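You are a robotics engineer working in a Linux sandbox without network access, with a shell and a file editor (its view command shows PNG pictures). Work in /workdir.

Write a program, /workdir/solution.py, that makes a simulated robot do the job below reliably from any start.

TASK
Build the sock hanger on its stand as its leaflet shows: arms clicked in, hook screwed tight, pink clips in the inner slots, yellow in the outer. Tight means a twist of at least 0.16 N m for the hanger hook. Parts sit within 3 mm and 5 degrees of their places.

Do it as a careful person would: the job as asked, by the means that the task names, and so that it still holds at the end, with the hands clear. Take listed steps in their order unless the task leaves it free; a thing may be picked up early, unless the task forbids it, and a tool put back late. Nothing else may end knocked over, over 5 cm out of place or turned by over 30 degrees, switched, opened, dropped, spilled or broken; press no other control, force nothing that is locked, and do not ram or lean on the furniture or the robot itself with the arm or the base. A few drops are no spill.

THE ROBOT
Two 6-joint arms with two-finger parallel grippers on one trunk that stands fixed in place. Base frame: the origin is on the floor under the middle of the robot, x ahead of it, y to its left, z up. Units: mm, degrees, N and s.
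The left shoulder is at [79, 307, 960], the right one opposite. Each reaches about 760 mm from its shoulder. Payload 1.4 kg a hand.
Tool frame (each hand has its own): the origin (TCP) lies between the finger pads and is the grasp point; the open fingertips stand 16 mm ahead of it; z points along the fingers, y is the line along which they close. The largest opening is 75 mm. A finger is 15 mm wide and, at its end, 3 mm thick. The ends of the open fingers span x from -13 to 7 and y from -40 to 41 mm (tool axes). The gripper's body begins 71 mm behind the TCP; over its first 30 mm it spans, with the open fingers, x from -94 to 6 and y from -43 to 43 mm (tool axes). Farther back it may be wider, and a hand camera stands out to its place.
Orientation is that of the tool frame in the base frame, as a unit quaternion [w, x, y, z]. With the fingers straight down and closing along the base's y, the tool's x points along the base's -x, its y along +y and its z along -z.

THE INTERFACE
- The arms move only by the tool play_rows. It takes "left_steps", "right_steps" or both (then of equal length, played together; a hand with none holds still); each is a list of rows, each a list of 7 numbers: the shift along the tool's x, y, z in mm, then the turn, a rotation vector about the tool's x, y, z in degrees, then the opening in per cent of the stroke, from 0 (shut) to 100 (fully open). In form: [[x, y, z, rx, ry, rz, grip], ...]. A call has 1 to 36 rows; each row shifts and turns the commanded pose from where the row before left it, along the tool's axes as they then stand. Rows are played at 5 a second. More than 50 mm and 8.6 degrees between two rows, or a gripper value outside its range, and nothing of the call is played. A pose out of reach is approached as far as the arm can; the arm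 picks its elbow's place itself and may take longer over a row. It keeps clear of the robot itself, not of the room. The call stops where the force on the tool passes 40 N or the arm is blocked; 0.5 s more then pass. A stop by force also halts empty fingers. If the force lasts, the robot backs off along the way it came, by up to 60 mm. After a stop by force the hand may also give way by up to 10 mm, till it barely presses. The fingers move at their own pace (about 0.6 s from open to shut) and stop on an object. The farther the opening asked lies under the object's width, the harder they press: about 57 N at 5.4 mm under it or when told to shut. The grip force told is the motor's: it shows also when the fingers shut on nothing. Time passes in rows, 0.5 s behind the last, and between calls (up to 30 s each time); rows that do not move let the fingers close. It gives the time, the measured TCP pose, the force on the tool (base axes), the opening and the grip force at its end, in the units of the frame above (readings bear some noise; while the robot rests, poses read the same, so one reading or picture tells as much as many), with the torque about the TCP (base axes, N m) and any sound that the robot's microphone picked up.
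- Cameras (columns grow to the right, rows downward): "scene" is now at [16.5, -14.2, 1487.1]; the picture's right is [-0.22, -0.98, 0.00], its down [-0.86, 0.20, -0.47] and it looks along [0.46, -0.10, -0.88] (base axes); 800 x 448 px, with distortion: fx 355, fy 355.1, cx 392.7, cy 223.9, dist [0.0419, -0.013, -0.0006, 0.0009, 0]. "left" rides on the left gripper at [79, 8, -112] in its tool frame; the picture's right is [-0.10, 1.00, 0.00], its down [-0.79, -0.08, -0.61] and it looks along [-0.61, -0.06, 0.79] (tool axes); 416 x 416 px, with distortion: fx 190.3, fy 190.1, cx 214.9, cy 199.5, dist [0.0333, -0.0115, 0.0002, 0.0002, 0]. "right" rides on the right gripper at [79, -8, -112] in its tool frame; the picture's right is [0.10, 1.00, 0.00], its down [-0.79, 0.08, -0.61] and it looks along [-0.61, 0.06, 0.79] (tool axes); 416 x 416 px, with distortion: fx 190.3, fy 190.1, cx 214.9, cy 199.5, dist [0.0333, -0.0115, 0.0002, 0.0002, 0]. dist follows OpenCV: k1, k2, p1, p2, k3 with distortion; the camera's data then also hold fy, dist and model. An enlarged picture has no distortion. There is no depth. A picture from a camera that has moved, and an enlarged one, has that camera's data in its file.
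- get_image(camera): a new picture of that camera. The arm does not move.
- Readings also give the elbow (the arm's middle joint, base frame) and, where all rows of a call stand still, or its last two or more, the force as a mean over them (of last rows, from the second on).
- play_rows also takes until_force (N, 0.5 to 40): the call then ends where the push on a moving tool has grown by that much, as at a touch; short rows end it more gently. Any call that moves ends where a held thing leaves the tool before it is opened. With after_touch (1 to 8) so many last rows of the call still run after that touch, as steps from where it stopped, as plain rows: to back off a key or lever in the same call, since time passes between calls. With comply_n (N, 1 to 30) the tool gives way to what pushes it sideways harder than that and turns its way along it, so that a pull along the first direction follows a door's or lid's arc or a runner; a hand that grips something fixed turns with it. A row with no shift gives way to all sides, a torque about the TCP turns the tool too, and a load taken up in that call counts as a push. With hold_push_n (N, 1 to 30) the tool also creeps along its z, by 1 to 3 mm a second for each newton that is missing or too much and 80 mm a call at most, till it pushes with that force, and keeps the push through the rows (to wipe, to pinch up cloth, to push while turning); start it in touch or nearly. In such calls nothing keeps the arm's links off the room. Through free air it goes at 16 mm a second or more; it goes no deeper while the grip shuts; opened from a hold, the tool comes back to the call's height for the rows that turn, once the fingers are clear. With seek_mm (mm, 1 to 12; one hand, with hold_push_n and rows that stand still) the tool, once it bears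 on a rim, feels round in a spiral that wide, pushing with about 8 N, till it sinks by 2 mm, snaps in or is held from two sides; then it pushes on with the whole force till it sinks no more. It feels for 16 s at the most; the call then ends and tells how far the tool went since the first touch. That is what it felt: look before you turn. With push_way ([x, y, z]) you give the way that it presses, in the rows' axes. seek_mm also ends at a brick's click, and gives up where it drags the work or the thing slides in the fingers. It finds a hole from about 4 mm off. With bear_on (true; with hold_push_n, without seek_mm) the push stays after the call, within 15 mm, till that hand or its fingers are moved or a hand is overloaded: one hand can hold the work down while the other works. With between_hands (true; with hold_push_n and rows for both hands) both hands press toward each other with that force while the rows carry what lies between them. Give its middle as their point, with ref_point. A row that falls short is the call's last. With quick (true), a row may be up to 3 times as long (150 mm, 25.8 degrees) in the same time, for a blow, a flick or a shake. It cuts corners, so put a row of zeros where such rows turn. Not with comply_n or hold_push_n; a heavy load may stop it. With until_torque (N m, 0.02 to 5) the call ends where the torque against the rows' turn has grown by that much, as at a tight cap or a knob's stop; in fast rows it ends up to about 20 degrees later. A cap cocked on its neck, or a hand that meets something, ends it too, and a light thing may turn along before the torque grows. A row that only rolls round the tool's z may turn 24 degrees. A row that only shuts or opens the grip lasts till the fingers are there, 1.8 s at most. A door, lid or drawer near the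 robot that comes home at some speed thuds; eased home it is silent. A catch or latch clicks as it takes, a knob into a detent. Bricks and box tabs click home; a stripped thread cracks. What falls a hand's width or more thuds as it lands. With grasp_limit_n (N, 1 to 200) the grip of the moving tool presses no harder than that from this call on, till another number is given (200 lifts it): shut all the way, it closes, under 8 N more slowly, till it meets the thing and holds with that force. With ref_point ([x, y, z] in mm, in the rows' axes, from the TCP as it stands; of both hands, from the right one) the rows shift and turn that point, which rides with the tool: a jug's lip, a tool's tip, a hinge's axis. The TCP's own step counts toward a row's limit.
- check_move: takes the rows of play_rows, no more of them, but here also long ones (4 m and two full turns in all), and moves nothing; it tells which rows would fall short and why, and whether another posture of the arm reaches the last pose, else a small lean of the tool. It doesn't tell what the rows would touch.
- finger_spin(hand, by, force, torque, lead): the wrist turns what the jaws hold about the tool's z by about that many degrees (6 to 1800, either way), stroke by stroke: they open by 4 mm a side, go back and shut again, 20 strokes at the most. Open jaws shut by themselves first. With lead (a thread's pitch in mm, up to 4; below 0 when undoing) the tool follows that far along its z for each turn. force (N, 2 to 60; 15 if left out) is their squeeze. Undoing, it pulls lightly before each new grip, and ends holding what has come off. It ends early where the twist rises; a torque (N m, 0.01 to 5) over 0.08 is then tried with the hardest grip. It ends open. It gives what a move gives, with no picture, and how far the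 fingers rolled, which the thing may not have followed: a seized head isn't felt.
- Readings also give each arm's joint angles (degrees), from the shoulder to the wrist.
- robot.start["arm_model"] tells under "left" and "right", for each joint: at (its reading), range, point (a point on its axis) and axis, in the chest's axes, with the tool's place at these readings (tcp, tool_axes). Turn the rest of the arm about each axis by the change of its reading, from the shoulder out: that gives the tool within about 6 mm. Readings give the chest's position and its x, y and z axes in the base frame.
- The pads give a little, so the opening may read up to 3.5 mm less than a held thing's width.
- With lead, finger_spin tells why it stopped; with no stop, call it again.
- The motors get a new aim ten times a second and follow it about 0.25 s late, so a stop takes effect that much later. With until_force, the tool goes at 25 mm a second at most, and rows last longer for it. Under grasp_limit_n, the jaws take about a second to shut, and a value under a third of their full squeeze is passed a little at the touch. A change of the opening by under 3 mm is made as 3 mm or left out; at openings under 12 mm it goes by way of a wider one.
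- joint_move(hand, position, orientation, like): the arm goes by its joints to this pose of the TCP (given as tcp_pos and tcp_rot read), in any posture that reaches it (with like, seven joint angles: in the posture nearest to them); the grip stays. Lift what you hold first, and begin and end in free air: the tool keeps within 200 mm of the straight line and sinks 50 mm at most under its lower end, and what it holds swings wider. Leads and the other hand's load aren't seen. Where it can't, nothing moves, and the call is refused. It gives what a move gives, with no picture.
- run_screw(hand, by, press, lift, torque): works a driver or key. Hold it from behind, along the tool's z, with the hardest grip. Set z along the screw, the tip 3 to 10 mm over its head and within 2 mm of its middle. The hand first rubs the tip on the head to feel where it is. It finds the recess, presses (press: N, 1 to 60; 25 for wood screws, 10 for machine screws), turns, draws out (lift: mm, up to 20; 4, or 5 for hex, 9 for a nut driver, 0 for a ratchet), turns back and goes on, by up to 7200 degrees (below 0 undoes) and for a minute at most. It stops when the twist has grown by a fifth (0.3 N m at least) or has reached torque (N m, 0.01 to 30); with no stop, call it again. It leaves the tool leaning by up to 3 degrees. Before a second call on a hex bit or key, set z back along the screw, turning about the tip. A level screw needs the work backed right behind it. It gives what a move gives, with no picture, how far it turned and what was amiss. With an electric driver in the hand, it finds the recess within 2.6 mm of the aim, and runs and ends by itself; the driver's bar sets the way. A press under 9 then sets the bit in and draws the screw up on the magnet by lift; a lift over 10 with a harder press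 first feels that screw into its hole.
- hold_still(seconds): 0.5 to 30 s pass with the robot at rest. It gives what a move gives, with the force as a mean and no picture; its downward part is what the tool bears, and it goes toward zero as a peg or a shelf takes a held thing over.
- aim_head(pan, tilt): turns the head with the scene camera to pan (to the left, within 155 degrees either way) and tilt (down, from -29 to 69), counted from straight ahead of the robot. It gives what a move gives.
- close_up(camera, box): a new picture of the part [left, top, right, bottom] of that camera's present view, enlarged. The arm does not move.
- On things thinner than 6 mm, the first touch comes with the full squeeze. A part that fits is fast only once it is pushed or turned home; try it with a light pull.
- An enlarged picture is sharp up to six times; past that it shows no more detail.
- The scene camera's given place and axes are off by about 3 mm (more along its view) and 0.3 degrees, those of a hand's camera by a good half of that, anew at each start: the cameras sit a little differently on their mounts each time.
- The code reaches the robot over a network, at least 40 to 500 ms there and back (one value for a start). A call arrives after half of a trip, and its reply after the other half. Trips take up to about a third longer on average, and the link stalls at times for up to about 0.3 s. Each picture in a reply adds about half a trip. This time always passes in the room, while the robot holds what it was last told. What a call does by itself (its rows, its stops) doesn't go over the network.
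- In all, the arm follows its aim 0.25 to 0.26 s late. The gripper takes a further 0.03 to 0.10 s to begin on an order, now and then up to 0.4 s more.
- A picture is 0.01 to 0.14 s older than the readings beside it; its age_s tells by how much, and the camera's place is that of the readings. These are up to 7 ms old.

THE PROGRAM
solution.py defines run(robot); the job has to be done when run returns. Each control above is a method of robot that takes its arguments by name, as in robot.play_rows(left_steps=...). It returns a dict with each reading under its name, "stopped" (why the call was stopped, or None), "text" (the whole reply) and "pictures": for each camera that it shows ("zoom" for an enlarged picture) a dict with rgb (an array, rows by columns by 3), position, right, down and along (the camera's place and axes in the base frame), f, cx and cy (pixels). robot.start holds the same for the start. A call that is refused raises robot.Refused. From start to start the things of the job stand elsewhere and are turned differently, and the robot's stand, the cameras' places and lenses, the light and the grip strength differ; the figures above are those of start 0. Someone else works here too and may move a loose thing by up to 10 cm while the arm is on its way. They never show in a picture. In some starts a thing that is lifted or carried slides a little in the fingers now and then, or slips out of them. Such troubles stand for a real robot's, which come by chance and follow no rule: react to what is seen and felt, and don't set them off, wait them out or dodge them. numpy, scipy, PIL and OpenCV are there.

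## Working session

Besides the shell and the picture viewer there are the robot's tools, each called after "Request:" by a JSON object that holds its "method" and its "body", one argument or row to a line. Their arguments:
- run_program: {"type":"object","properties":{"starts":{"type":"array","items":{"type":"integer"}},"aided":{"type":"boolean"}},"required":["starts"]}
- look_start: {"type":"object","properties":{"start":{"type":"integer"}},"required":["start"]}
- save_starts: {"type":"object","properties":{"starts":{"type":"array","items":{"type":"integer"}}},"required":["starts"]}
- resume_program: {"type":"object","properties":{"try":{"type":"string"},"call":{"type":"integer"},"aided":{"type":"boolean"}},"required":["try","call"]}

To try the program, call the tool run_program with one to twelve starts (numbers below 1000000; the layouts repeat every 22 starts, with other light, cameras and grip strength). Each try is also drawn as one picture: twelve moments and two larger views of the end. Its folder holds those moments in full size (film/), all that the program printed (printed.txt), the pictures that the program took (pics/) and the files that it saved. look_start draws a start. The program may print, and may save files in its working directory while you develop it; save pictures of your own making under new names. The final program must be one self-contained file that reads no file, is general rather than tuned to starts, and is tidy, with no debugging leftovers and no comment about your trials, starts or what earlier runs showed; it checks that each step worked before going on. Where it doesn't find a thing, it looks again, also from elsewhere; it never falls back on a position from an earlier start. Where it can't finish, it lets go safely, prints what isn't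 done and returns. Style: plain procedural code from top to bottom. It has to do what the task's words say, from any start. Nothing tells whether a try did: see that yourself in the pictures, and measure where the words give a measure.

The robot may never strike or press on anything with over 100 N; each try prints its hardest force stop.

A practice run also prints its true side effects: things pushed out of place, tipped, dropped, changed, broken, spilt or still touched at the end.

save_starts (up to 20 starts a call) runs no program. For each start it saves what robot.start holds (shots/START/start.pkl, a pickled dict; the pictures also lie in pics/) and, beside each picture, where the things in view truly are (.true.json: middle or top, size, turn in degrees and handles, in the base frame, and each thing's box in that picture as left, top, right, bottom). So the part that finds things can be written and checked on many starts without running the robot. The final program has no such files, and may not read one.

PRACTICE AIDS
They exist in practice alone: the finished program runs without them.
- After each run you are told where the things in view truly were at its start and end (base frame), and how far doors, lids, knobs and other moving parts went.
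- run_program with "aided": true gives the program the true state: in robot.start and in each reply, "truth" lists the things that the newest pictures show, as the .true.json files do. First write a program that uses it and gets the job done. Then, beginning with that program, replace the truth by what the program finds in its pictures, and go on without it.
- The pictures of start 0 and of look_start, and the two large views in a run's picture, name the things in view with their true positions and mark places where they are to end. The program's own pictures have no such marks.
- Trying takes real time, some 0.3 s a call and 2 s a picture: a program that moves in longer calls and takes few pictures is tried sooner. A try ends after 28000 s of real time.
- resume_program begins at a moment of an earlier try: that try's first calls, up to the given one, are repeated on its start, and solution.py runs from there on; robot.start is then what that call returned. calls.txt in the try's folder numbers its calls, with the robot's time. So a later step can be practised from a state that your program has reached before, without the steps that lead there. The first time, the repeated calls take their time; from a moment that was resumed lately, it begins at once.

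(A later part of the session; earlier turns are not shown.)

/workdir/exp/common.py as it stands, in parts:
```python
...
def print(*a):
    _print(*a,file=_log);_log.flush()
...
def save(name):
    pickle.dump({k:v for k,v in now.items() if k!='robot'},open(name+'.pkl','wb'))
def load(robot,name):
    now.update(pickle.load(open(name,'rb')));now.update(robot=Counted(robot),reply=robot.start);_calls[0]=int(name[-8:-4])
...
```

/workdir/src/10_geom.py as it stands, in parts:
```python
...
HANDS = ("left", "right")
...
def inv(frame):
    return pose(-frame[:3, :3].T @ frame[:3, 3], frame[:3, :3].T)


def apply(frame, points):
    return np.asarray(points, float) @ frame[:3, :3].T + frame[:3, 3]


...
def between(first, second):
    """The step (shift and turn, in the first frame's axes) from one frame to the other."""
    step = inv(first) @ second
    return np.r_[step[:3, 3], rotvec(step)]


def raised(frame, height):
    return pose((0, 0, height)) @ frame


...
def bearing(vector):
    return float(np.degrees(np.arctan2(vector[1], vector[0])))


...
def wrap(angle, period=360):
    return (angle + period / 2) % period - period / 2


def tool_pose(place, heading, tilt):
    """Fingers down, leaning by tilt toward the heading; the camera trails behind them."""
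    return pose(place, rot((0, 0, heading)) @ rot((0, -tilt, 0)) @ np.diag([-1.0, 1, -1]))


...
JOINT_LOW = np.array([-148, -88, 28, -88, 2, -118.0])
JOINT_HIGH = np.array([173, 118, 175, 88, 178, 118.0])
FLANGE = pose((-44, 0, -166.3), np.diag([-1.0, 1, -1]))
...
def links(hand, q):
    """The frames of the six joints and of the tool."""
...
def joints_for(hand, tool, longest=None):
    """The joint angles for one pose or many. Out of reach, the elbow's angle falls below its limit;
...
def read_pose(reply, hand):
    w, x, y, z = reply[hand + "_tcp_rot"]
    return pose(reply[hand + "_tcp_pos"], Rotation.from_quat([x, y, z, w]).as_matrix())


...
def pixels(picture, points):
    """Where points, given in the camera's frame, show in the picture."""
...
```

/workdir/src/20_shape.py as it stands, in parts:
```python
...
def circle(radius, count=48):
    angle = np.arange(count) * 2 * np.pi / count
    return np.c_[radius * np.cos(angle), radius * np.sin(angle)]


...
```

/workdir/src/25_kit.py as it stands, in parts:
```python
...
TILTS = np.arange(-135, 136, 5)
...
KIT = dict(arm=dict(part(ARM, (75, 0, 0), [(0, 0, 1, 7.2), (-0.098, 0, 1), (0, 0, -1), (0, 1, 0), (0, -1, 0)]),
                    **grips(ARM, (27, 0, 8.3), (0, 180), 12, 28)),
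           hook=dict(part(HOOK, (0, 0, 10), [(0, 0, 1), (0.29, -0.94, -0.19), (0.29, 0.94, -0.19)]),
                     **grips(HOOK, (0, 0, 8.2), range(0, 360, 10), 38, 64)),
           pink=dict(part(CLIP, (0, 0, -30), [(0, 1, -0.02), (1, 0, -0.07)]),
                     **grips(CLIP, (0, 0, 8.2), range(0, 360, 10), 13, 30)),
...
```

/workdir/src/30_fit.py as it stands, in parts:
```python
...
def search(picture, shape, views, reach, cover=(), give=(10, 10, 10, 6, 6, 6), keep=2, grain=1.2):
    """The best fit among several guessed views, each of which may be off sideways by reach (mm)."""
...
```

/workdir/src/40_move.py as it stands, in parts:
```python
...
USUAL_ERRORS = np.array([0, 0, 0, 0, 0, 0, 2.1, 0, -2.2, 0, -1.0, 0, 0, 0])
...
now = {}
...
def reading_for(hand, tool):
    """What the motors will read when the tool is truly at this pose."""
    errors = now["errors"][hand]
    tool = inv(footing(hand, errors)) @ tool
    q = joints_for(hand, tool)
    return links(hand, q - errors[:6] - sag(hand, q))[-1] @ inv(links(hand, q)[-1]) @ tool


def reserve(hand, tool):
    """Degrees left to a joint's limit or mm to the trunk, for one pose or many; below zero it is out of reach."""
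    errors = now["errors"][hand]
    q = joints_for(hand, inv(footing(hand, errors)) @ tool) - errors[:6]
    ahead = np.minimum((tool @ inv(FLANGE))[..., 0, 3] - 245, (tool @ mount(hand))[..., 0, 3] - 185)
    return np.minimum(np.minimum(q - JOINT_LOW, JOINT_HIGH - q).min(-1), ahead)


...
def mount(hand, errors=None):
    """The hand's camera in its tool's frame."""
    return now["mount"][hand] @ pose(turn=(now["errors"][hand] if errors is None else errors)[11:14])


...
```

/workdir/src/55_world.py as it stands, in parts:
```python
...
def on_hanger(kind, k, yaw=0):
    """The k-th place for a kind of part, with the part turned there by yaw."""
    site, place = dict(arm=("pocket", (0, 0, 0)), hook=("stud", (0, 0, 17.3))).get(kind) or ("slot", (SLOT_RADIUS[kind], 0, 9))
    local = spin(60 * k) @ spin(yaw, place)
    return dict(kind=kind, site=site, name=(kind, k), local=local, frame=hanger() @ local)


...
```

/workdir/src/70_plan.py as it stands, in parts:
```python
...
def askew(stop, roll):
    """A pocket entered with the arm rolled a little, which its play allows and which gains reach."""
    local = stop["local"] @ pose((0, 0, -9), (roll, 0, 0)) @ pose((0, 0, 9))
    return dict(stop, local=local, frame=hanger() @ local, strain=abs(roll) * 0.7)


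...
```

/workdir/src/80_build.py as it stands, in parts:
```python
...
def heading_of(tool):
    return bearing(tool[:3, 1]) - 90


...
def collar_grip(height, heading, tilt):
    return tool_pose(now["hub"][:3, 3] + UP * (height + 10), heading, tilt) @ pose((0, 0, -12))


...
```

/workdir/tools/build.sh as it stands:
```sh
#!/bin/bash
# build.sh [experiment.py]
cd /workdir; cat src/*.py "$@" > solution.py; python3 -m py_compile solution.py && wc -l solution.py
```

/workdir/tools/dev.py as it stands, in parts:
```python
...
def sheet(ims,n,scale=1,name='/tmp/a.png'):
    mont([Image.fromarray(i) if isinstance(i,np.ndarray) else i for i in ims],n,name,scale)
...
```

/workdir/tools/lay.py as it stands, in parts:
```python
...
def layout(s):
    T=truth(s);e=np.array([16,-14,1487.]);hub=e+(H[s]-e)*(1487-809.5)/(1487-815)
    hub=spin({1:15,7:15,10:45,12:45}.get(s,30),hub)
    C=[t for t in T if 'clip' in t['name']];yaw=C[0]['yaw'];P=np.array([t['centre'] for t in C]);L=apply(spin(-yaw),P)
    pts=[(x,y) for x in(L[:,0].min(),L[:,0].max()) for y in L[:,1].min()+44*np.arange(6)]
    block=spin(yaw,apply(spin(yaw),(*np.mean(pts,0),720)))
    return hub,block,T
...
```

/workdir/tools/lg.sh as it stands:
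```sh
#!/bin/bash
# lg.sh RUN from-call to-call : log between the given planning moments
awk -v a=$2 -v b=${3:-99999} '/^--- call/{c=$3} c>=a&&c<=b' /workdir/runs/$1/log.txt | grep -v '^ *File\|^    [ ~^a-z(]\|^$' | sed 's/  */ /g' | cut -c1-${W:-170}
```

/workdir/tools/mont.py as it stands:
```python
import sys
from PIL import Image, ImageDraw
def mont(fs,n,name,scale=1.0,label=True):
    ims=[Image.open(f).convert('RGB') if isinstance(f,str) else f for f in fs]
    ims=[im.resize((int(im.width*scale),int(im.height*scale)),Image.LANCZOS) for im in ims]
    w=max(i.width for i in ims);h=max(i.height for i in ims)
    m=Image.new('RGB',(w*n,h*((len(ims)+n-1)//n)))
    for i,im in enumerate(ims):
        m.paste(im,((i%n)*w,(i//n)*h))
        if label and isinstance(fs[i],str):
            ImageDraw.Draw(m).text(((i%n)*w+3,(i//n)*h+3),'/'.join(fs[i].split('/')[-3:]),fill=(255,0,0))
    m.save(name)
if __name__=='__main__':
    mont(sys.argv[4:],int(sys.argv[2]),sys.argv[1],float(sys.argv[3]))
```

```bash
cd /workdir; cat > tools/r3.py <<'E'
exec(open('/workdir/tools/lay.py').read().split("if __name__")[0])
now.update(pickle.load(open('/workdir/runs/029_start0/at0050.pkl','rb')))
now['errors']={h:USUAL_ERRORS for h in HANDS}
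kit=KIT['arm']
for s in range(22):
    hub,block,T=layout(s);now.update(hub=hub,twist=0);out=[]
    for k in range(6):
        row=[]
        for roll,lim in ((0,30),(0,35),(0,40),(0,55),(3,40),(5,35),(5,40),(5,55),(7,40),(9,40)):
            best=-99
            for a in (1,-1):
                st=askew(on_hanger('arm',k),a*roll);tools=st['frame']@kit['grips'];u=kit['fine']&(TILTS>=-10)&(TILTS<=lim)
                for h in HANDS:best=max(best,np.minimum(reserve(h,tools[u]),reserve(h,raised(tools[u],20))).max())
            row.append(round(best))
        if row[2]<18:out.append((round(wrap(bearing(hub[:3,0])+60*k)),*row))
    print(s,hub[:2,3].round(),*out)
E
python3 tools/r3.py
```

```text
0 [551. -70.]
1 [537.  97.] (75, 7, 7, 7, 32, 17, 22, 22, 38, 27, 31)
2 [605. -68.] (90, -66, -57, -48, -23, -33, -32, -24, 10, -12, 7) (-90, -51, -44, -38, -21, -23, -19, -7, 13, 8, 17) (-30, -51, -36, -21, 26, 2, -15, 11, 35, 17, 23)
3 [552. -16.] (90, -22, -1, 12, 32, 22, 21, 27, 39, 32, 37)
4 [508. -13.]
5 [599. -17.] (90, -70, -60, -49, -19, -35, -36, -26, 13, -16, 4) (-90, -58, -49, -40, -15, -25, -24, -16, 17, 5, 14) (-30, -59, -34, 0, 43, 1, -34, 1, 43, 1, 3)
6 [520. -83.]
7 [542.  90.] (75, -2, -2, -2, 31, 14, 20, 20, 37, 25, 30)
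8 [ 505. -124.]
9 [552. -80.]
10 [ 519. -121.] (-75, 16, 16, 16, 33, 23, 27, 27, 38, 31, 35)
11 [596. -20.] (90, -69, -58, -47, -17, -33, -34, -24, 14, -14, 6) (-90, -55, -45, -37, -3, -22, -21, -5, 19, 8, 17) (-30, -58, -33, 2, 43, 2, -33, 2, 44, 2, 7)
12 [ 525. -123.] (-75, 14, 14, 14, 29, 22, 26, 26, 35, 30, 34)
13 [497.  36.]
14 [500. -74.]
15 [557. -64.] (90, -16, 5, 14, 32, 24, 24, 29, 38, 34, 38)
16 [549. -63.]
17 [510. -68.]
18 [608. -71.] (90, -68, -59, -50, -25, -35, -34, -26, 8, -16, 5) (-90, -53, -46, -40, -24, -25, -21, -15, 10, 6, 15) (-30, -52, -36, -21, 26, 1, -15, 10, 35, 17, 22)
19 [ 561. -120.]
20 [549. -21.] (90, -20, 2, 13, 33, 23, 22, 28, 40, 33, 37)
21 [605. -61.] (90, -68, -58, -49, -23, -34, -34, -25, 10, -15, 5) (-90, -52, -45, -38, -20, -23, -20, -8, 13, 8, 16) (-30, -54, -39, -24, 28, -4, -18, 8, 33, 15, 21)
```

```bash
cd /workdir; W=400 tools/lg.sh 033_start7 360 | grep -v 'check' | cut -c1-330 | sed -n 14,60p; cat runs/033_start7/printed.txt | head -20; ls runs/033_start7/film runs/033_start7/pano*
```

```text
--- call 396 real 473
586.0 arm table [186. 142. 738.] left -> table None via 60 31 [13.3]
 fit 58 find l 0.98 265 [ 0.32 -1.07 -2.42 1.91 -0.45 0.19]
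 fit 59 find l 0.93 245 [ 0.17 -0.02 -1. 1.24 -0.6 -0.1 ]
 fit 60 in_hand l 0.96 57 [ 1.1 -0.42 -1.56 0.65 -1.32 0.15]
 fit 61 in_hand l 0.75 52 [-0.56 0.69 0.94 0.06 -0.42 -0.28]
 fit 62 find l 0.97 258 [-1.29 0.82 -1. 0.92 -0.16 0.03]
--- call 417 real 490
617.5 arm table [441. 255. 732.] left -> pocket ('arm', 5) -47 25 [4.0]
 fit 63 find l 0.92 346 [ 0.26 -1.41 0.46 -0.72 -0.04 0.13]
 fit 64 find l 0.92 277 [ 0.78 0.63 -0.86 0.11 0.04 0.29]
 fit 65 in_hand l 0.92 140 [ 0. -0.07 -0.37 0.14 0.22 -0.24]
 play#430 travel l t 636.4 [559.84 77.41 890.44] F [ 0.8 -0.6 -0.3] op 0.0 stopped in row 19 (left hand): the held thing left the tool; the commanded pose is now the measured one ['heard: thud', 'stopped in row 19 (left hand): the held thing left the tool; the commanded pose is now the measured one']
SETBACK the left hand met something on its way
survey [('hook', [342.0, -39.0, 719.0], 0)] 12 built 5 twist -8.4
block 3.5 [0. 0. 0.]
--- call 443 real 513
SETBACK no further arm was found
survey [('hook', [342.0, -39.0, 719.0], 0)] 12 built 5 twist -8.4
block 3.5 [0. 0. 0.]
--- call 452 real 523
SETBACK no further arm was found
survey [('hook', [342.0, -39.0, 719.0], 0)] 12 built 5 twist -8.4
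block 3.3 [0. 0. 0.]
--- call 461 real 532
SETBACK no further arm was found
survey [('hook', [342.0, -39.0, 719.0], 0)] 12 built 5 twist -8.4
block 3.3 [0. 0. 0.]
--- call 470 real 542
SETBACK no further arm was found
survey [('hook', [342.0, -39.0, 719.0], 0)] 12 built 5 twist -8.4
block 3.6 [0. 0. 0.]
--- call 479 real 553
SETBACK no further arm was found
LEFT ['1 arm part(s) not in place', '1 hook part(s) not in place', '6 pink part(s) not in place', '6 yellow part(s) not in place', 'hook not tight']
['the fingers met something beside the arm part', 'the fingers met something beside the arm part', 'the arm part is not seen in the fingers', 'the fingers met something beside the arm part', 'the left hand met something on its way', 'no further arm was found', 'no further arm was found', 'no further arm was found', 'no further arm was found', 'no further arm was found', "arm part(s) not in place', '1 hook part(s) not in p"]
calls 479 real 553 built 5
runs/033_start7/pano0050.jpg
runs/033_start7/pano0066.jpg
runs/033_start7/pano0082.jpg
runs/033_start7/pano0127.jpg
runs/033_start7/pano0231.jpg
runs/033_start7/pano0258.jpg
runs/033_start7/pano0312.jpg
runs/033_start7/pano0443.jpg
runs/033_start7/pano0452.jpg
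runs/033_start7/pano0461.jpg
runs/033_start7/pano0470.jpg
runs/033_start7/pano0479.jpg

runs/033_start7/film:
00_0s.png
01_25s.png
02_51s.png
03_86s.png
04_130s.png
05_165s.png
06_220s.png
07_277s.png
08_356s.png
09_447s.png
10_564s.png
11_667s.png
```

```bash
cd /workdir; python3 - <<'E'
from PIL import Image
a=Image.open('runs/033_start7/pano0443.jpg').crop((200,0,1700,900))
b=Image.open('runs/033_start7/pano0312.jpg').crop((200,0,1700,450))
m=Image.new('RGB',(1500,1350));m.paste(a,(0,0));m.paste(b,(0,900));m.save('/tmp/a.png')
E
```

```text
(no output)
```

View /tmp/a.png

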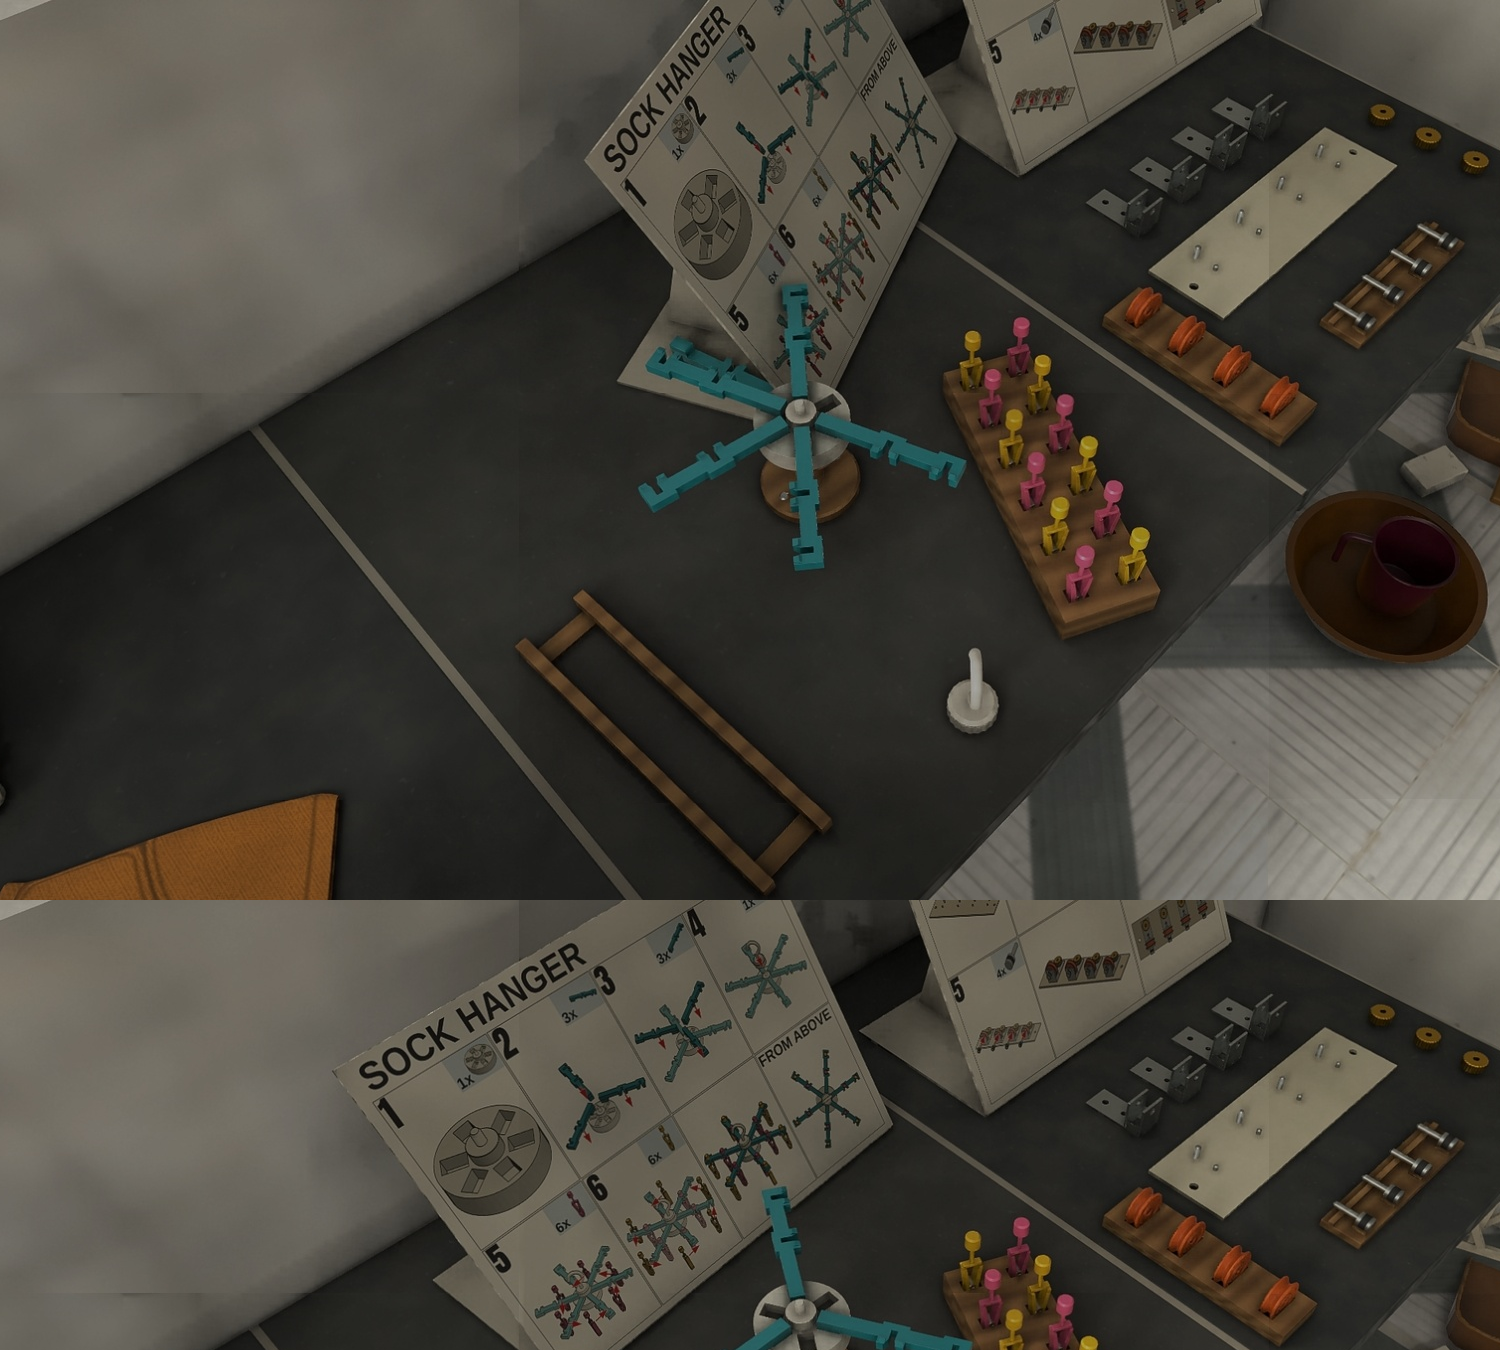

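```bash
cd /workdir; cat > tools/cl.py <<'E'
exec(open('/workdir/tools/dev.py').read())
ims=[]
for a in sys.argv[1:]:
    r,n=a.split(':');now.update(pickle.load(open(f'runs/{r}/at{int(n):04d}.pkl','rb')))
    pn=max(int(f[-8:-4]) for f in glob.glob(f'runs/{r}/pano*') if int(f[-8:-4])<=int(n))
    im=cv2.imread(f'runs/{r}/pano{pn:04d}.jpg')[:,:,::-1].copy();p=dict(f=4*now['lens']['scene']['f'],cx=1120.,cy=460.)
    for u in pixels(p,apply(inv(now['scene']),now['clutter'])):cv2.circle(im,tuple(int(v) for v in u),2,(255,0,0),-1)
    ims.append(im[:900,200:1900])
    print(r,now['white'],now['hub'][:3,3],len(now['clutter']))
sheet(ims,2,0.45)
E
python3 tools/cl.py 033_start7:417 033_start1:50 033_start2:66 033_start10:65 033_start0:50 033_start4:50; python3 - <<'E'
import json,glob
for s in (0,1,2,7,10,4):
  for f in glob.glob(f'/workdir/shots/{s}/pics/*.true.json'):
    for t in json.load(open(f))['things']:
        if 'leaflet' in t['name'] or 'rack' in t['name']:print(s,t)
E
```

```text
033_start7 [138. 133. 119.] [545.47  92.12 809.5 ] 7650
033_start1 [180. 183. 187.] [547.64  99.31 809.5 ] 6910
033_start2 [224. 214. 192.] [605.34 -68.66 809.5 ] 9651
033_start10 [215. 212. 209.] [ 520.   -121.06  809.5 ] 5646
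033_start0 [221. 219. 215.] [555.04 -68.97 809.5 ] 10188
033_start4 [194. 192. 192.] [508.05 -14.72 809.5 ] 9465
```

View /tmp/a.png

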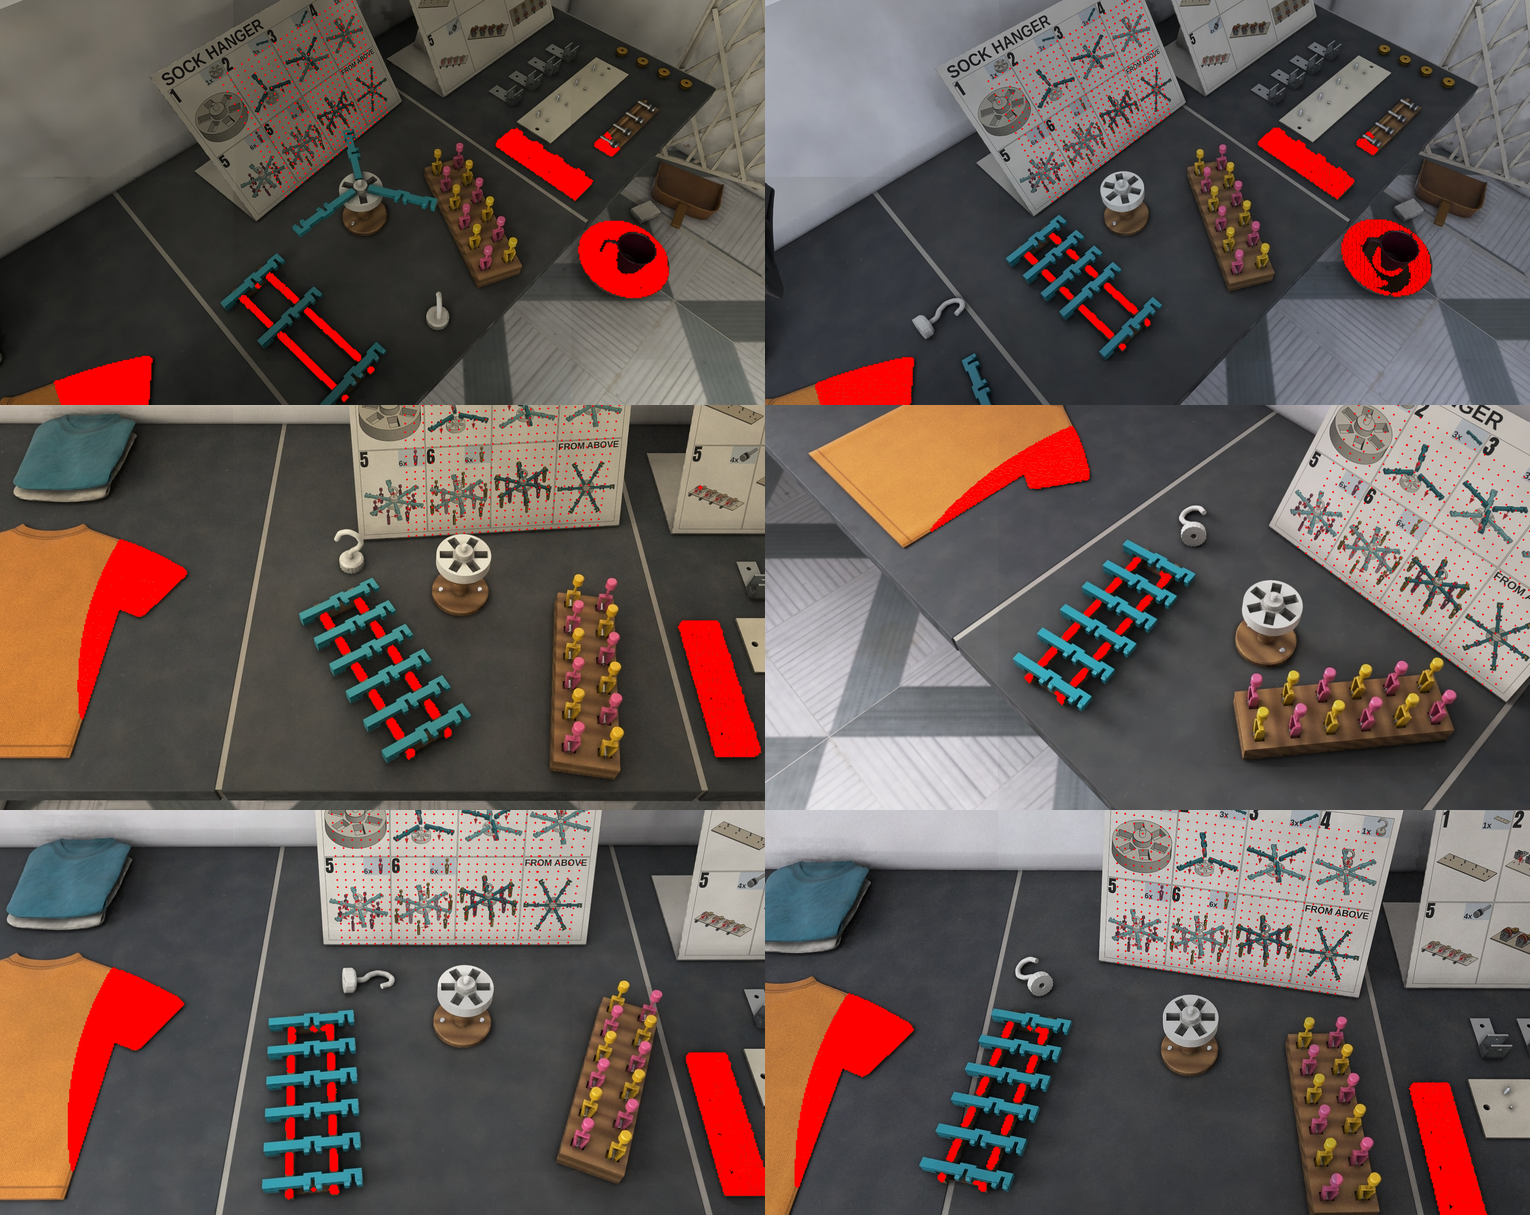

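```bash
cd /workdir; cat > /tmp/t.py <<'E'
exec(open('/workdir/tools/dev.py').read())
now.update(pickle.load(open('runs/033_start4/sv0390.pkl','rb')) if os.path.exists('runs/033_start4/sv0390.pkl') else pickle.load(open(sorted(glob.glob('runs/033_start4/sv*'))[1],'rb')))
h='right';print(now['errors'][h])
for a in range(110,-50,-15):
    T=collar_grip(17,a,30);print(a,joints_for(h,reading_for(h,T)),round(float(reserve(h,T))),joints_for(h,reading_for(h,raised(T,25)))[3])
now.update(pickle.load(open('runs/033_start7/at0104.pkl','rb')))
th=[t for t in now['things'] if abs(t['frame'][0,3]-218)<3][0]
for tilt in (35,):
    T=th['frame']@KIT['arm']['grips'][1][list(TILTS).index(tilt)];q=joints_for(h,reading_for(h,T));print(heading_of(T),q,[f[:3,3].round() for f in links(h,q)],(T@mount(h))[:3,3])
E
python3 /tmp/t.py; ls exp; python3 - <<'E'
import pickle
s=pickle.load(open('/workdir/shots/0/start.pkl','rb'));print(s['arm_model']['right'])
E
```

```text
[ 0.03  0.26  0.26  0.43  0.17 -1.09  6.39  6.13 -2.32  0.04 -1.11 -0.03  0.02 -0.  ]
110 [ 26.66  64.24  36.42  74.81  59.24 -81.18] 9 82.48132217321667
95 [ 27.03  54.69  54.92  57.34  61.44 -63.73] 27 62.61810028928238
80 [ 27.8   48.81  66.27  44.52  65.84 -46.87] 39 49.4179166058585
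65 [ 28.92  44.97  73.74  35.3   72.07 -30.92] 46 40.08895143933119
50 [ 30.34  42.71  78.18  29.59  79.58 -15.83] 50 34.348654859501515
35 [31.92 41.81 79.92 27.32 87.8  -1.29] 52 32.071882852401224
20 [33.52 42.21 79.08 28.45 96.12 13.16] 51 33.19358022957165
5 [ 35.01  43.95  75.61  32.97 103.94  27.96] 48 37.728215988789344
-10 [ 36.26  47.18  69.28  40.94 110.67  43.5 ] 42 45.75868502273839
-25 [ 37.16  52.22  59.49  52.41 115.76  59.92] 32 57.452913434699006
-40 [ 37.68  59.99  44.48  67.75 118.77  77.05] 17 73.7718718168365
-221.48987869674548 [ 63.26  53.61  77.71  34.1   55.6  -71.79] [array([  60., -300.,  960.]), array([  69., -282.,  960.]), array([ 165.,  -92., 1117.]), array([ 265.,  107., 1000.]), array([274., 124., 928.]), array([274., 124., 928.]), array([233., 175., 769.])] [345.68  75.74 803.89]
b1.py
common.py
k.pkl
m1.py
m2.py
m3.py
m4.py
m5.py
m6.py
m7.py
m8.py
m9.py
q1.py
q2.py
r1.py
s1.py
s7.pkl
survey.py
{'at': [-45.6, 3.65, 0.0, 94.09, 82.03, 90.46, -45.27], 'range': [[-148.0, 173.0], [-88.0, 118.0], [0.0, 0.0], [2.0, 175.0], [-88.0, 88.0], [2.0, 178.0], [-118.0, 118.0]], 'point': [[60.0, -300.0, -40.9], [74.0, -314.3, 0.0], [74.0, -314.3, 0.0], [85.8, -326.3, 263.5], [261.3, -505.5, 289.9], [289.1, -533.9, 216.1], [261.4, -506.0, 180.6]], 'axis': [[0.0, 0.0, 1.0], [0.7144, 0.6997, 0.0], [0.0, 0.0, 0.0], [0.7144, 0.6997, 0.0], [0.7144, 0.6997, 0.0], [-0.6997, 0.7144, -0.0041], [-0.0029, -0.0085, -1.0]], 'slides': [False, False, False, False, False, False, False], 'tcp': [217.0, -506.9, 49.8], 'tool_axes': [[-1.0, 0.0058, 0.0028], [0.0057, 0.9999, -0.0085], [-0.0029, -0.0085, -1.0]]}
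```

```bash
cd /workdir; cat exp/q1.py | head -40; cat tools/sub.py
```

```text
def main(robot):
    load(robot,'/workdir/runs/029_start1/at0050.pkl')
    thing,hand,grip,stop,slant=choose('arm')
    pick(thing,hand,grip)
    print([reserve(hand,aim(on_hanger('arm',k)['frame'])) for k in range(6)])
    k0=stop['name'][1];sg=np.sign(between(on_hanger('arm',k0)['local'],stop['local'])[3]);first=True
    for roll in (3,5,7,9,3,5,7,9,5,7):
        stop=askew(on_hanger('arm',k0),sg*roll,0)
        if first:travel(hand, raised(aim(stop["frame"]), 22))
        else:move(hand, raised(aim(stop["frame"]), 22))
        first=False
        for height in (14.5,12):
            hub = see_hub(hand, placed(ARM, in_hand())[1])
            tool = aim(hub @ stop["local"])
            settle(hand, raised(tool, height), 0.5)
        move(hand, raised(tool, 7),raised(tool,0), pace=2.5)
        show(hand,'DOWN %s %.0f'%(roll,reserve(hand,tool)),tool)
        A=in_hand();H=see_hub(hand,placed(ARM,A)[1]);P=pose((24,0,-10));print('  rel',between(H@spin(60*k0)@P,A@P),'twist',now['twist'])
        press(hand,10)
        show(hand,'PRESS',tool)
        A=in_hand();H=see_hub(hand,placed(ARM,A)[1]);print('  rel',between(H@spin(60*k0)@P,A@P),'twist',now['twist'])
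        unload(hand)
        move(hand, raised(tool, 20), pace=6)
        show(hand,'UP',tool)
def sub(p,a,b):
    p='/workdir/src/'+[f for f in __import__('os').listdir('/workdir/src') if f.startswith(p)][0] if p[0].isdigit() else p
    s=open(p).read();assert s.count(a)==1,(p,s.count(a),a);open(p,'w').write(s.replace(a,b))
```

```bash
cd /workdir; cat > exp/c1.py <<'E'
def main(robot):
    import pickle
    rng=np.random.default_rng(1);out=[]
    h='right'
    robot.play_rows(left_steps=[[0,20,0,0,0,0,100]]*4)
    r=robot.play_rows(right_steps=[[0]*6+[100]]);cur=read_pose(r,h)
    while len(out)<700:
        T=tool_pose((rng.uniform(150,480),rng.uniform(-400,350),rng.uniform(735,860)),rng.uniform(-180,180),rng.uniform(-20,60))
        q=joints_for(h,T)
        if np.minimum(q-JOINT_LOW,JOINT_HIGH-q).min()<5:continue
        w=(T@inv(FLANGE))[:3,3];c=apply(T,(79,0,-112))
        if min(w[0]-200,c[0]-140)<0:continue
        if min(w[0]-290,c[0]-230)>0 and q[0]<40 and rng.random()<.95:continue
        q0=joints_for(h,cur);path=[links(h,x)[-1] for x in np.linspace(q0,q,5)]
        path=[cur]+[raised(p,40) for p in path[1:-1]]+[T]
        rows=[[*map(float,between(a,b)),100] for a,b in zip(path,path[1:])]
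        try:t=robot.check_move(right_steps=rows)['text']
        except robot.Refused as e:t='REF '+str(e)
        out.append((T,t))
    pickle.dump(out,open('cm.pkl','wb'))
    for T,t in out[:6]:_print(t[:300])
E
tools/build.sh exp/common.py exp/c1.py
```

```text
1844 solution.py
```

Request:
{"method": "run_program", "body": {
  "starts": [0]
}}

```text
start 0: the program ran to its end; ended at 45 s after 702 calls; force stops 0; side effects: none; picture: runs/034_start0/film.png
truly, at the start (base frame, mm): hanger arm middle [307.0, 125.0, 738.0], turned -85.0 degrees; pink hanger clip middle [352.0, -205.0, 769.0], turned -112.0 degrees; yellow hanger clip middle [336.0, -246.0, 769.0], turned -112.0 degrees; hanger arm middle [355.0, 129.0, 738.0], turned -85.0 degrees; pink hanger clip middle [377.0, -262.0, 769.0], turned -112.0 degrees; yellow hanger clip middle [393.0, -221.0, 769.0], turned -112.0 degrees; hanger arm middle [402.0, 134.0, 738.0], turned -85.0 degrees; pink hanger clip middle [434.0, -237.0, 769.0], turned -112.0 degrees; yellow hanger clip middle [418.0, -278.0, 769.0], turned -112.0 degrees; hanger arm middle [450.0, 138.0, 738.0], turned -85.0 degrees; pink hanger clip middle [459.0, -294.0, 769.0], turned -112.0 degrees; yellow hanger clip middle [475.0, -253.0, 769.0], turned -112.0 degrees; hanger arm middle [498.0, 143.0, 738.0], turned -85.0 degrees; pink hanger clip middle [516.0, -270.0, 769.0], turned -112.0 degrees; yellow hanger clip middle [500.0, -311.0, 769.0], turned -112.0 degrees; hanger arm middle [546.0, 147.0, 738.0], turned -85.0 degrees
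truly, at the end (base frame, mm): hanger arm middle [307.0, 125.0, 738.0], turned -85.0 degrees; pink hanger clip middle [352.0, -205.0, 769.0], turned -112.0 degrees; yellow hanger clip middle [336.0, -246.0, 769.0], turned -112.0 degrees; hanger arm middle [355.0, 129.0, 738.0], turned -85.0 degrees; pink hanger clip middle [377.0, -262.0, 769.0], turned -112.0 degrees; yellow hanger clip middle [393.0, -221.0, 769.0], turned -112.0 degrees; hanger arm middle [402.0, 134.0, 738.0], turned -85.0 degrees; pink hanger clip middle [434.0, -237.0, 769.0], turned -112.0 degrees; yellow hanger clip middle [418.0, -278.0, 769.0], turned -112.0 degrees; hanger arm middle [450.0, 138.0, 738.0], turned -85.0 degrees; pink hanger clip middle [459.0, -294.0, 769.0], turned -112.0 degrees; yellow hanger clip middle [475.0, -253.0, 769.0], turned -112.0 degrees; hanger arm middle [498.0, 143.0, 738.0], turned -85.0 degrees; pink hanger clip middle [516.0, -270.0, 769.0], turned -112.0 degrees; yellow hanger clip middle [500.0, -311.0, 769.0], turned -112.0 degrees; hanger arm middle [546.0, 147.0, 738.0], turned -85.0 degrees
every row is in reach
every row is in reach
every row is in reach
every row is in reach
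right hand would fall short: row 4 (row 4: the arm would meet the robot's body; short by 27.0 mm and 3.0 degrees; no clear posture reaches the last pose from here; it does with the tool turned by [-12.0, 27.0, -2.0] degrees about the base axes)
every row is in reach
[]
calls 0 real 68 built 0
```

```bash
cd /workdir; cat > /tmp/t.py <<'E'
exec(open('/workdir/tools/dev.py').read())
import re,collections
D=pickle.load(open('runs/034_start0/cm.pkl','rb'));h='right'
lab=[]
for T,t in D:
    m=re.search(r'row 4: ([^;)]*)',t);lab.append(m.group(1) if m else ('other' if 'short' in t else 'ok'))
print(collections.Counter(lab))
X=[]
for (T,t),l in zip(D,lab):
    q=joints_for(h,T);F=links(h,q);w=F[4][:3,3];c=apply(T,(79,0,-112));e=F[2][:3,3];f=F[3][:3,3]
    X.append([*q,*e,*f,*w,*c,*T[:3,3],'body' in l,l=='ok'])
X=np.array(X);bad=X[:,-2]>0;ok=X[:,-1]>0
old=np.minimum(X[:,12]-245,X[:,15]-185)
print((bad&(old>0)).sum(),(ok&(old<0)).sum(),(ok&(old>0)).sum())
np.set_printoptions(precision=0,suppress=True)
print(X[bad&(old>-15)][:,:-2][:30])
im=np.full((900,1500,3),255,np.uint8)
for k,(a,b,s,oa,ob) in enumerate(((13,12,1,-450,100),(16,15,1,-450,50),(0,1,4,-40,-20),(7,6,1,-450,-100))):
  for r in X[ok|bad]:
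    cv2.circle(im,(int((r[a]-oa)*s*.9)+750*(k%2),int((r[b]-ob)*s*.9)+450*(k//2)),3,(255,0,0) if r[-2] else (0,150,0),-1)
Image.fromarray(im).save('/tmp/a.png')
E
python3 /tmp/t.py
```

```text
Counter({'ok': 580, "the arm would meet the robot's body": 107, 'other': 13})
9 119 461
[[  64.   71.   46.   61.  100.   83.  177.  -56. 1044.  283.  164.  984.  284.  166.  910.  178.  202.  835.  270.  171.  738.]
 [  71.   68.   45.   24.   53.  -32.  146.  -50. 1061.  227.  185. 1023.  243.  234.  970.  256.  211.  838.  192.  332.  838.]
 [  53.   26.  123.   39.   66. -107.  142. -193. 1198.  251.  -50. 1020.  245.  -57.  947.  327.  -90.  845.  216.  -46.  778.]
 [  64.   47.   90.   28.   66.  -56.  153. -110. 1142.  247.   81. 1006.  255.   99.  935.  300.   30.  829.  233.  133.  768.]
 [  60.   53.   78.   44.   96.   53.  176.  -99. 1117.  287.   94.  999.  290.   99.  926.  175.   85.  857.  266.   96.  755.]
 [  32.   12.  147.   33.   59. -113.  125. -260. 1218.  246. -186. 1009.  233. -194.  937.  289. -240.  824.  191. -160.  774.]
 [ -25.   11.  163.  -24.   64.  -36.  123. -330. 1219.  202. -367.  983.  236. -383.  919.  178. -402.  799.  303. -361.  762.]
 [  33.    9.  143.   37.   96.  -34.  111. -268. 1221.  252. -177. 1032.  243. -183.  959.  192. -304.  929.  214. -252.  804.]
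 [   1.    9.  154.    8.   97.   37.  119. -299. 1221.  250. -298. 1005.  262. -298.  932.  175. -232.  854.  255. -292.  761.]
 [  26.    2.  151.   27.   49.  -90.   87. -287. 1224.  236. -216. 1033.  236. -216.  959.  260. -268.  837.  203. -148.  804.]
 [ -24.   11.  148.   29.   83.   43.  125. -329. 1219.  256. -387. 1011.  246. -382.  938.  195. -262.  908.  217. -314.  783.]
 [  65.   61.   65.   59.   49.  -97.  165.  -73. 1089.  263.  140.  997.  261.  135.  923.  315.  116.  802.  190.  160.  769.]
 [  63.   31.   97.   47.   60.  -80.  131. -159. 1185.  233.   45. 1079.  236.   51. 1005.  301.    5.  896.  199.   77.  839.]
 [  50.   20.  133.   27.  127.   90.  130. -216. 1209.  235.  -90. 1017.  235.  -90.  943.  186.  -49.  826.  286. -133.  785.]
 [  67.   59.   61.   53.   40.  -81.  156.  -73. 1096.  251.  150. 1027.  254.  158.  953.  286.  141.  824.  167.  207.  813.]
 [  33.    8.  144.   32.   73. -102.  106. -270. 1222.  248. -178. 1035.  245. -181.  961.  316. -253.  873.  240. -175.  789.]
 [  -3.   15.  157.   13.  100.  -64.  148. -305. 1215.  241. -310.  980.  235. -310.  907.  172. -425.  878.  198. -377.  752.]
 [  60.   50.   94.   26.   46.  -76.  171. -107. 1130.  267.   59.  966.  273.   69.  893.  311.   37.  768.  207.  123.  743.]
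 [  17.   12.  155.   -7.   89.   -4.  132. -278. 1218.  239. -245.  992.  263. -238.  922.  171. -274.  831.  275. -234.  751.]
 [ -39.   27.  139.   28.   85.   18.  170. -389. 1194.  260. -462.  970.  245. -451.  899.  174. -338.  880.  198. -377.  751.]
 [  72.   69.   56.    7.   49.  -31.  142.  -46. 1053.  214.  178.  962.  230.  230.  912.  239.  216.  778.  168.  333.  789.]
 [  67.   78.   38.   34.   36.  -55.  170.  -44. 1015.  267.  182.  960.  281.  215.  896.  293.  204.  762.  193.  297.  773.]
 [  41.   17.  136.   30.   40.  -95.  133. -237. 1213.  258. -131. 1021.  254. -134.  947.  279. -160.  818.  185.  -61.  807.]
 [  53.   41.  114.   27.   30.  -92.  176. -146. 1159.  271.  -20.  962.  269.  -22.  888.  281.  -31.  755.  171.   49.  767.]
 [  69.   61.   57.   62.   84.  -90.  150.  -65. 1086.  237.  163. 1023.  237.  163.  949.  347.  121.  883.  263.  153.  780.]
 [  64.   77.   36.   67.   92.   80.  183.  -52. 1021.  294.  171.  983.  295.  171.  909.  178.  206.  851.  257.  183.  741.]
 [  59.   28.  112.   36.   71.  -79.  133. -176. 1193.  237.   -2. 1044.  240.    2.  970.  313.  -62.  878.  229.   12.  799.]
 [  64.   50.   89.   16.   55.  -50.  158. -100. 1129.  249.   86.  985.  263.  114.  918.  292.   68.  795.  220.  181.  765.]]
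```

View /tmp/a.png

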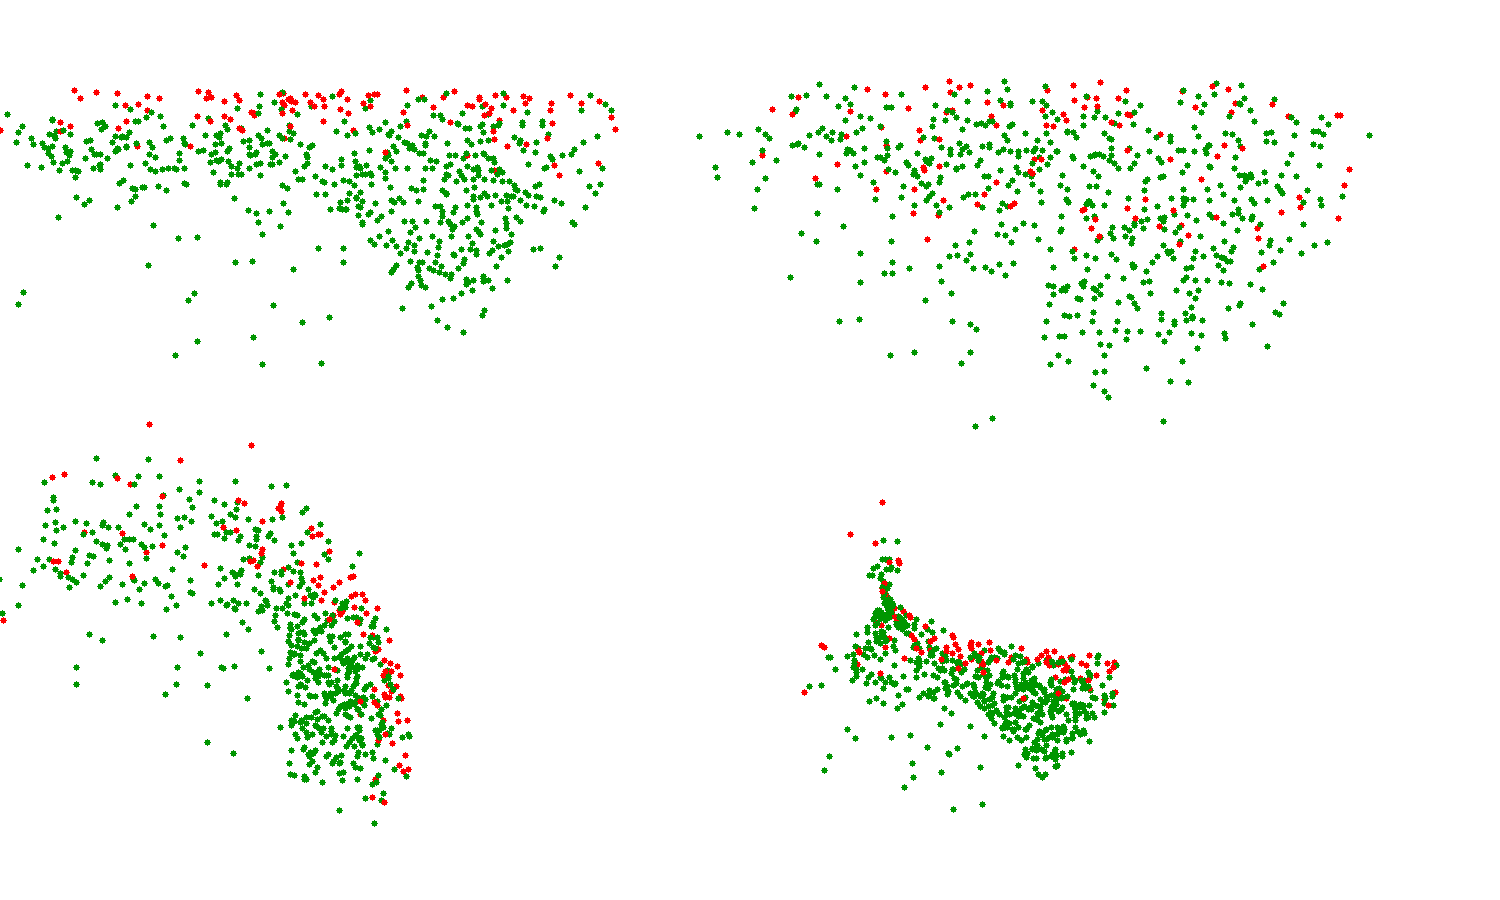

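```bash
cd /workdir; cat >> /tmp/t.py <<'E'
Ts=np.array([T for T,t in D]);s=np.array([float((re.search(r'row 4: [^;]*; short by ([\d.]+)',t) or [0,0])[1]) for T,t in D])
feat=dict(w=X[:,12],c=X[:,15],e=X[:,6],f=X[:,9],q1=-X[:,0])
for p in ((-94,0,-62),(-94,0,-100),(-44,0,-100),(-94,0,-40),(0,0,0)):feat[str(p)]=Ts[:,0,:3]@p+Ts[:,0,3]
res=[]
for a,b,c in itertools.combinations(feat,3):
    best=(0,)
    for ta in np.percentile(feat[a],np.arange(0,45,1.5)):
      for tb in np.percentile(feat[b],np.arange(0,45,1.5)):
        rem=bad&(feat[a]>ta)&(feat[b]>tb)
        tc=feat[c][rem].max() if rem.any() else -1e9
        n=(ok&(feat[a]>ta)&(feat[b]>tb)&(feat[c]>tc)).sum();best=max(best,(n,a,round(ta),b,round(tb),c,round(tc)))
    res.append(best)
for r in sorted(res)[::-1][:8]:print(r)
m=bad&(old>0);print(s[m],feat['(-94, 0, -62)'][m])
E
python3 /tmp/t.py | tail -10
```

```text
 [  64.   50.   89.   16.   55.  -50.  158. -100. 1129.  249.   86.  985.  263.  114.  918.  292.   68.  795.  220.  181.  765.]]
(np.int64(492), 'c', 188, '(-94, 0, -40)', 203, '(0, 0, 0)', 227)
(np.int64(490), 'c', 188, '(-94, 0, -62)', 205, '(0, 0, 0)', 227)
(np.int64(487), 'c', 188, '(-94, 0, -100)', 216, '(0, 0, 0)', 221)
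(np.int64(483), 'w', 236, 'c', 180, '(-44, 0, -100)', 241)
(np.int64(483), 'c', 188, '(-44, 0, -100)', 235, '(0, 0, 0)', 233)
(np.int64(482), 'c', 196, '(-44, 0, -100)', 227, '(-94, 0, -40)', 198)
(np.int64(477), 'c', 188, 'q1', -74, '(-44, 0, -100)', 241)
(np.int64(477), 'c', 188, 'f', 163, '(-44, 0, -100)', 241)
[14.  8. 25. 45. 29. 10. 30. 42. 12.] [204. 258. 161. 156. 189. 197. 177. 176. 205.]
```

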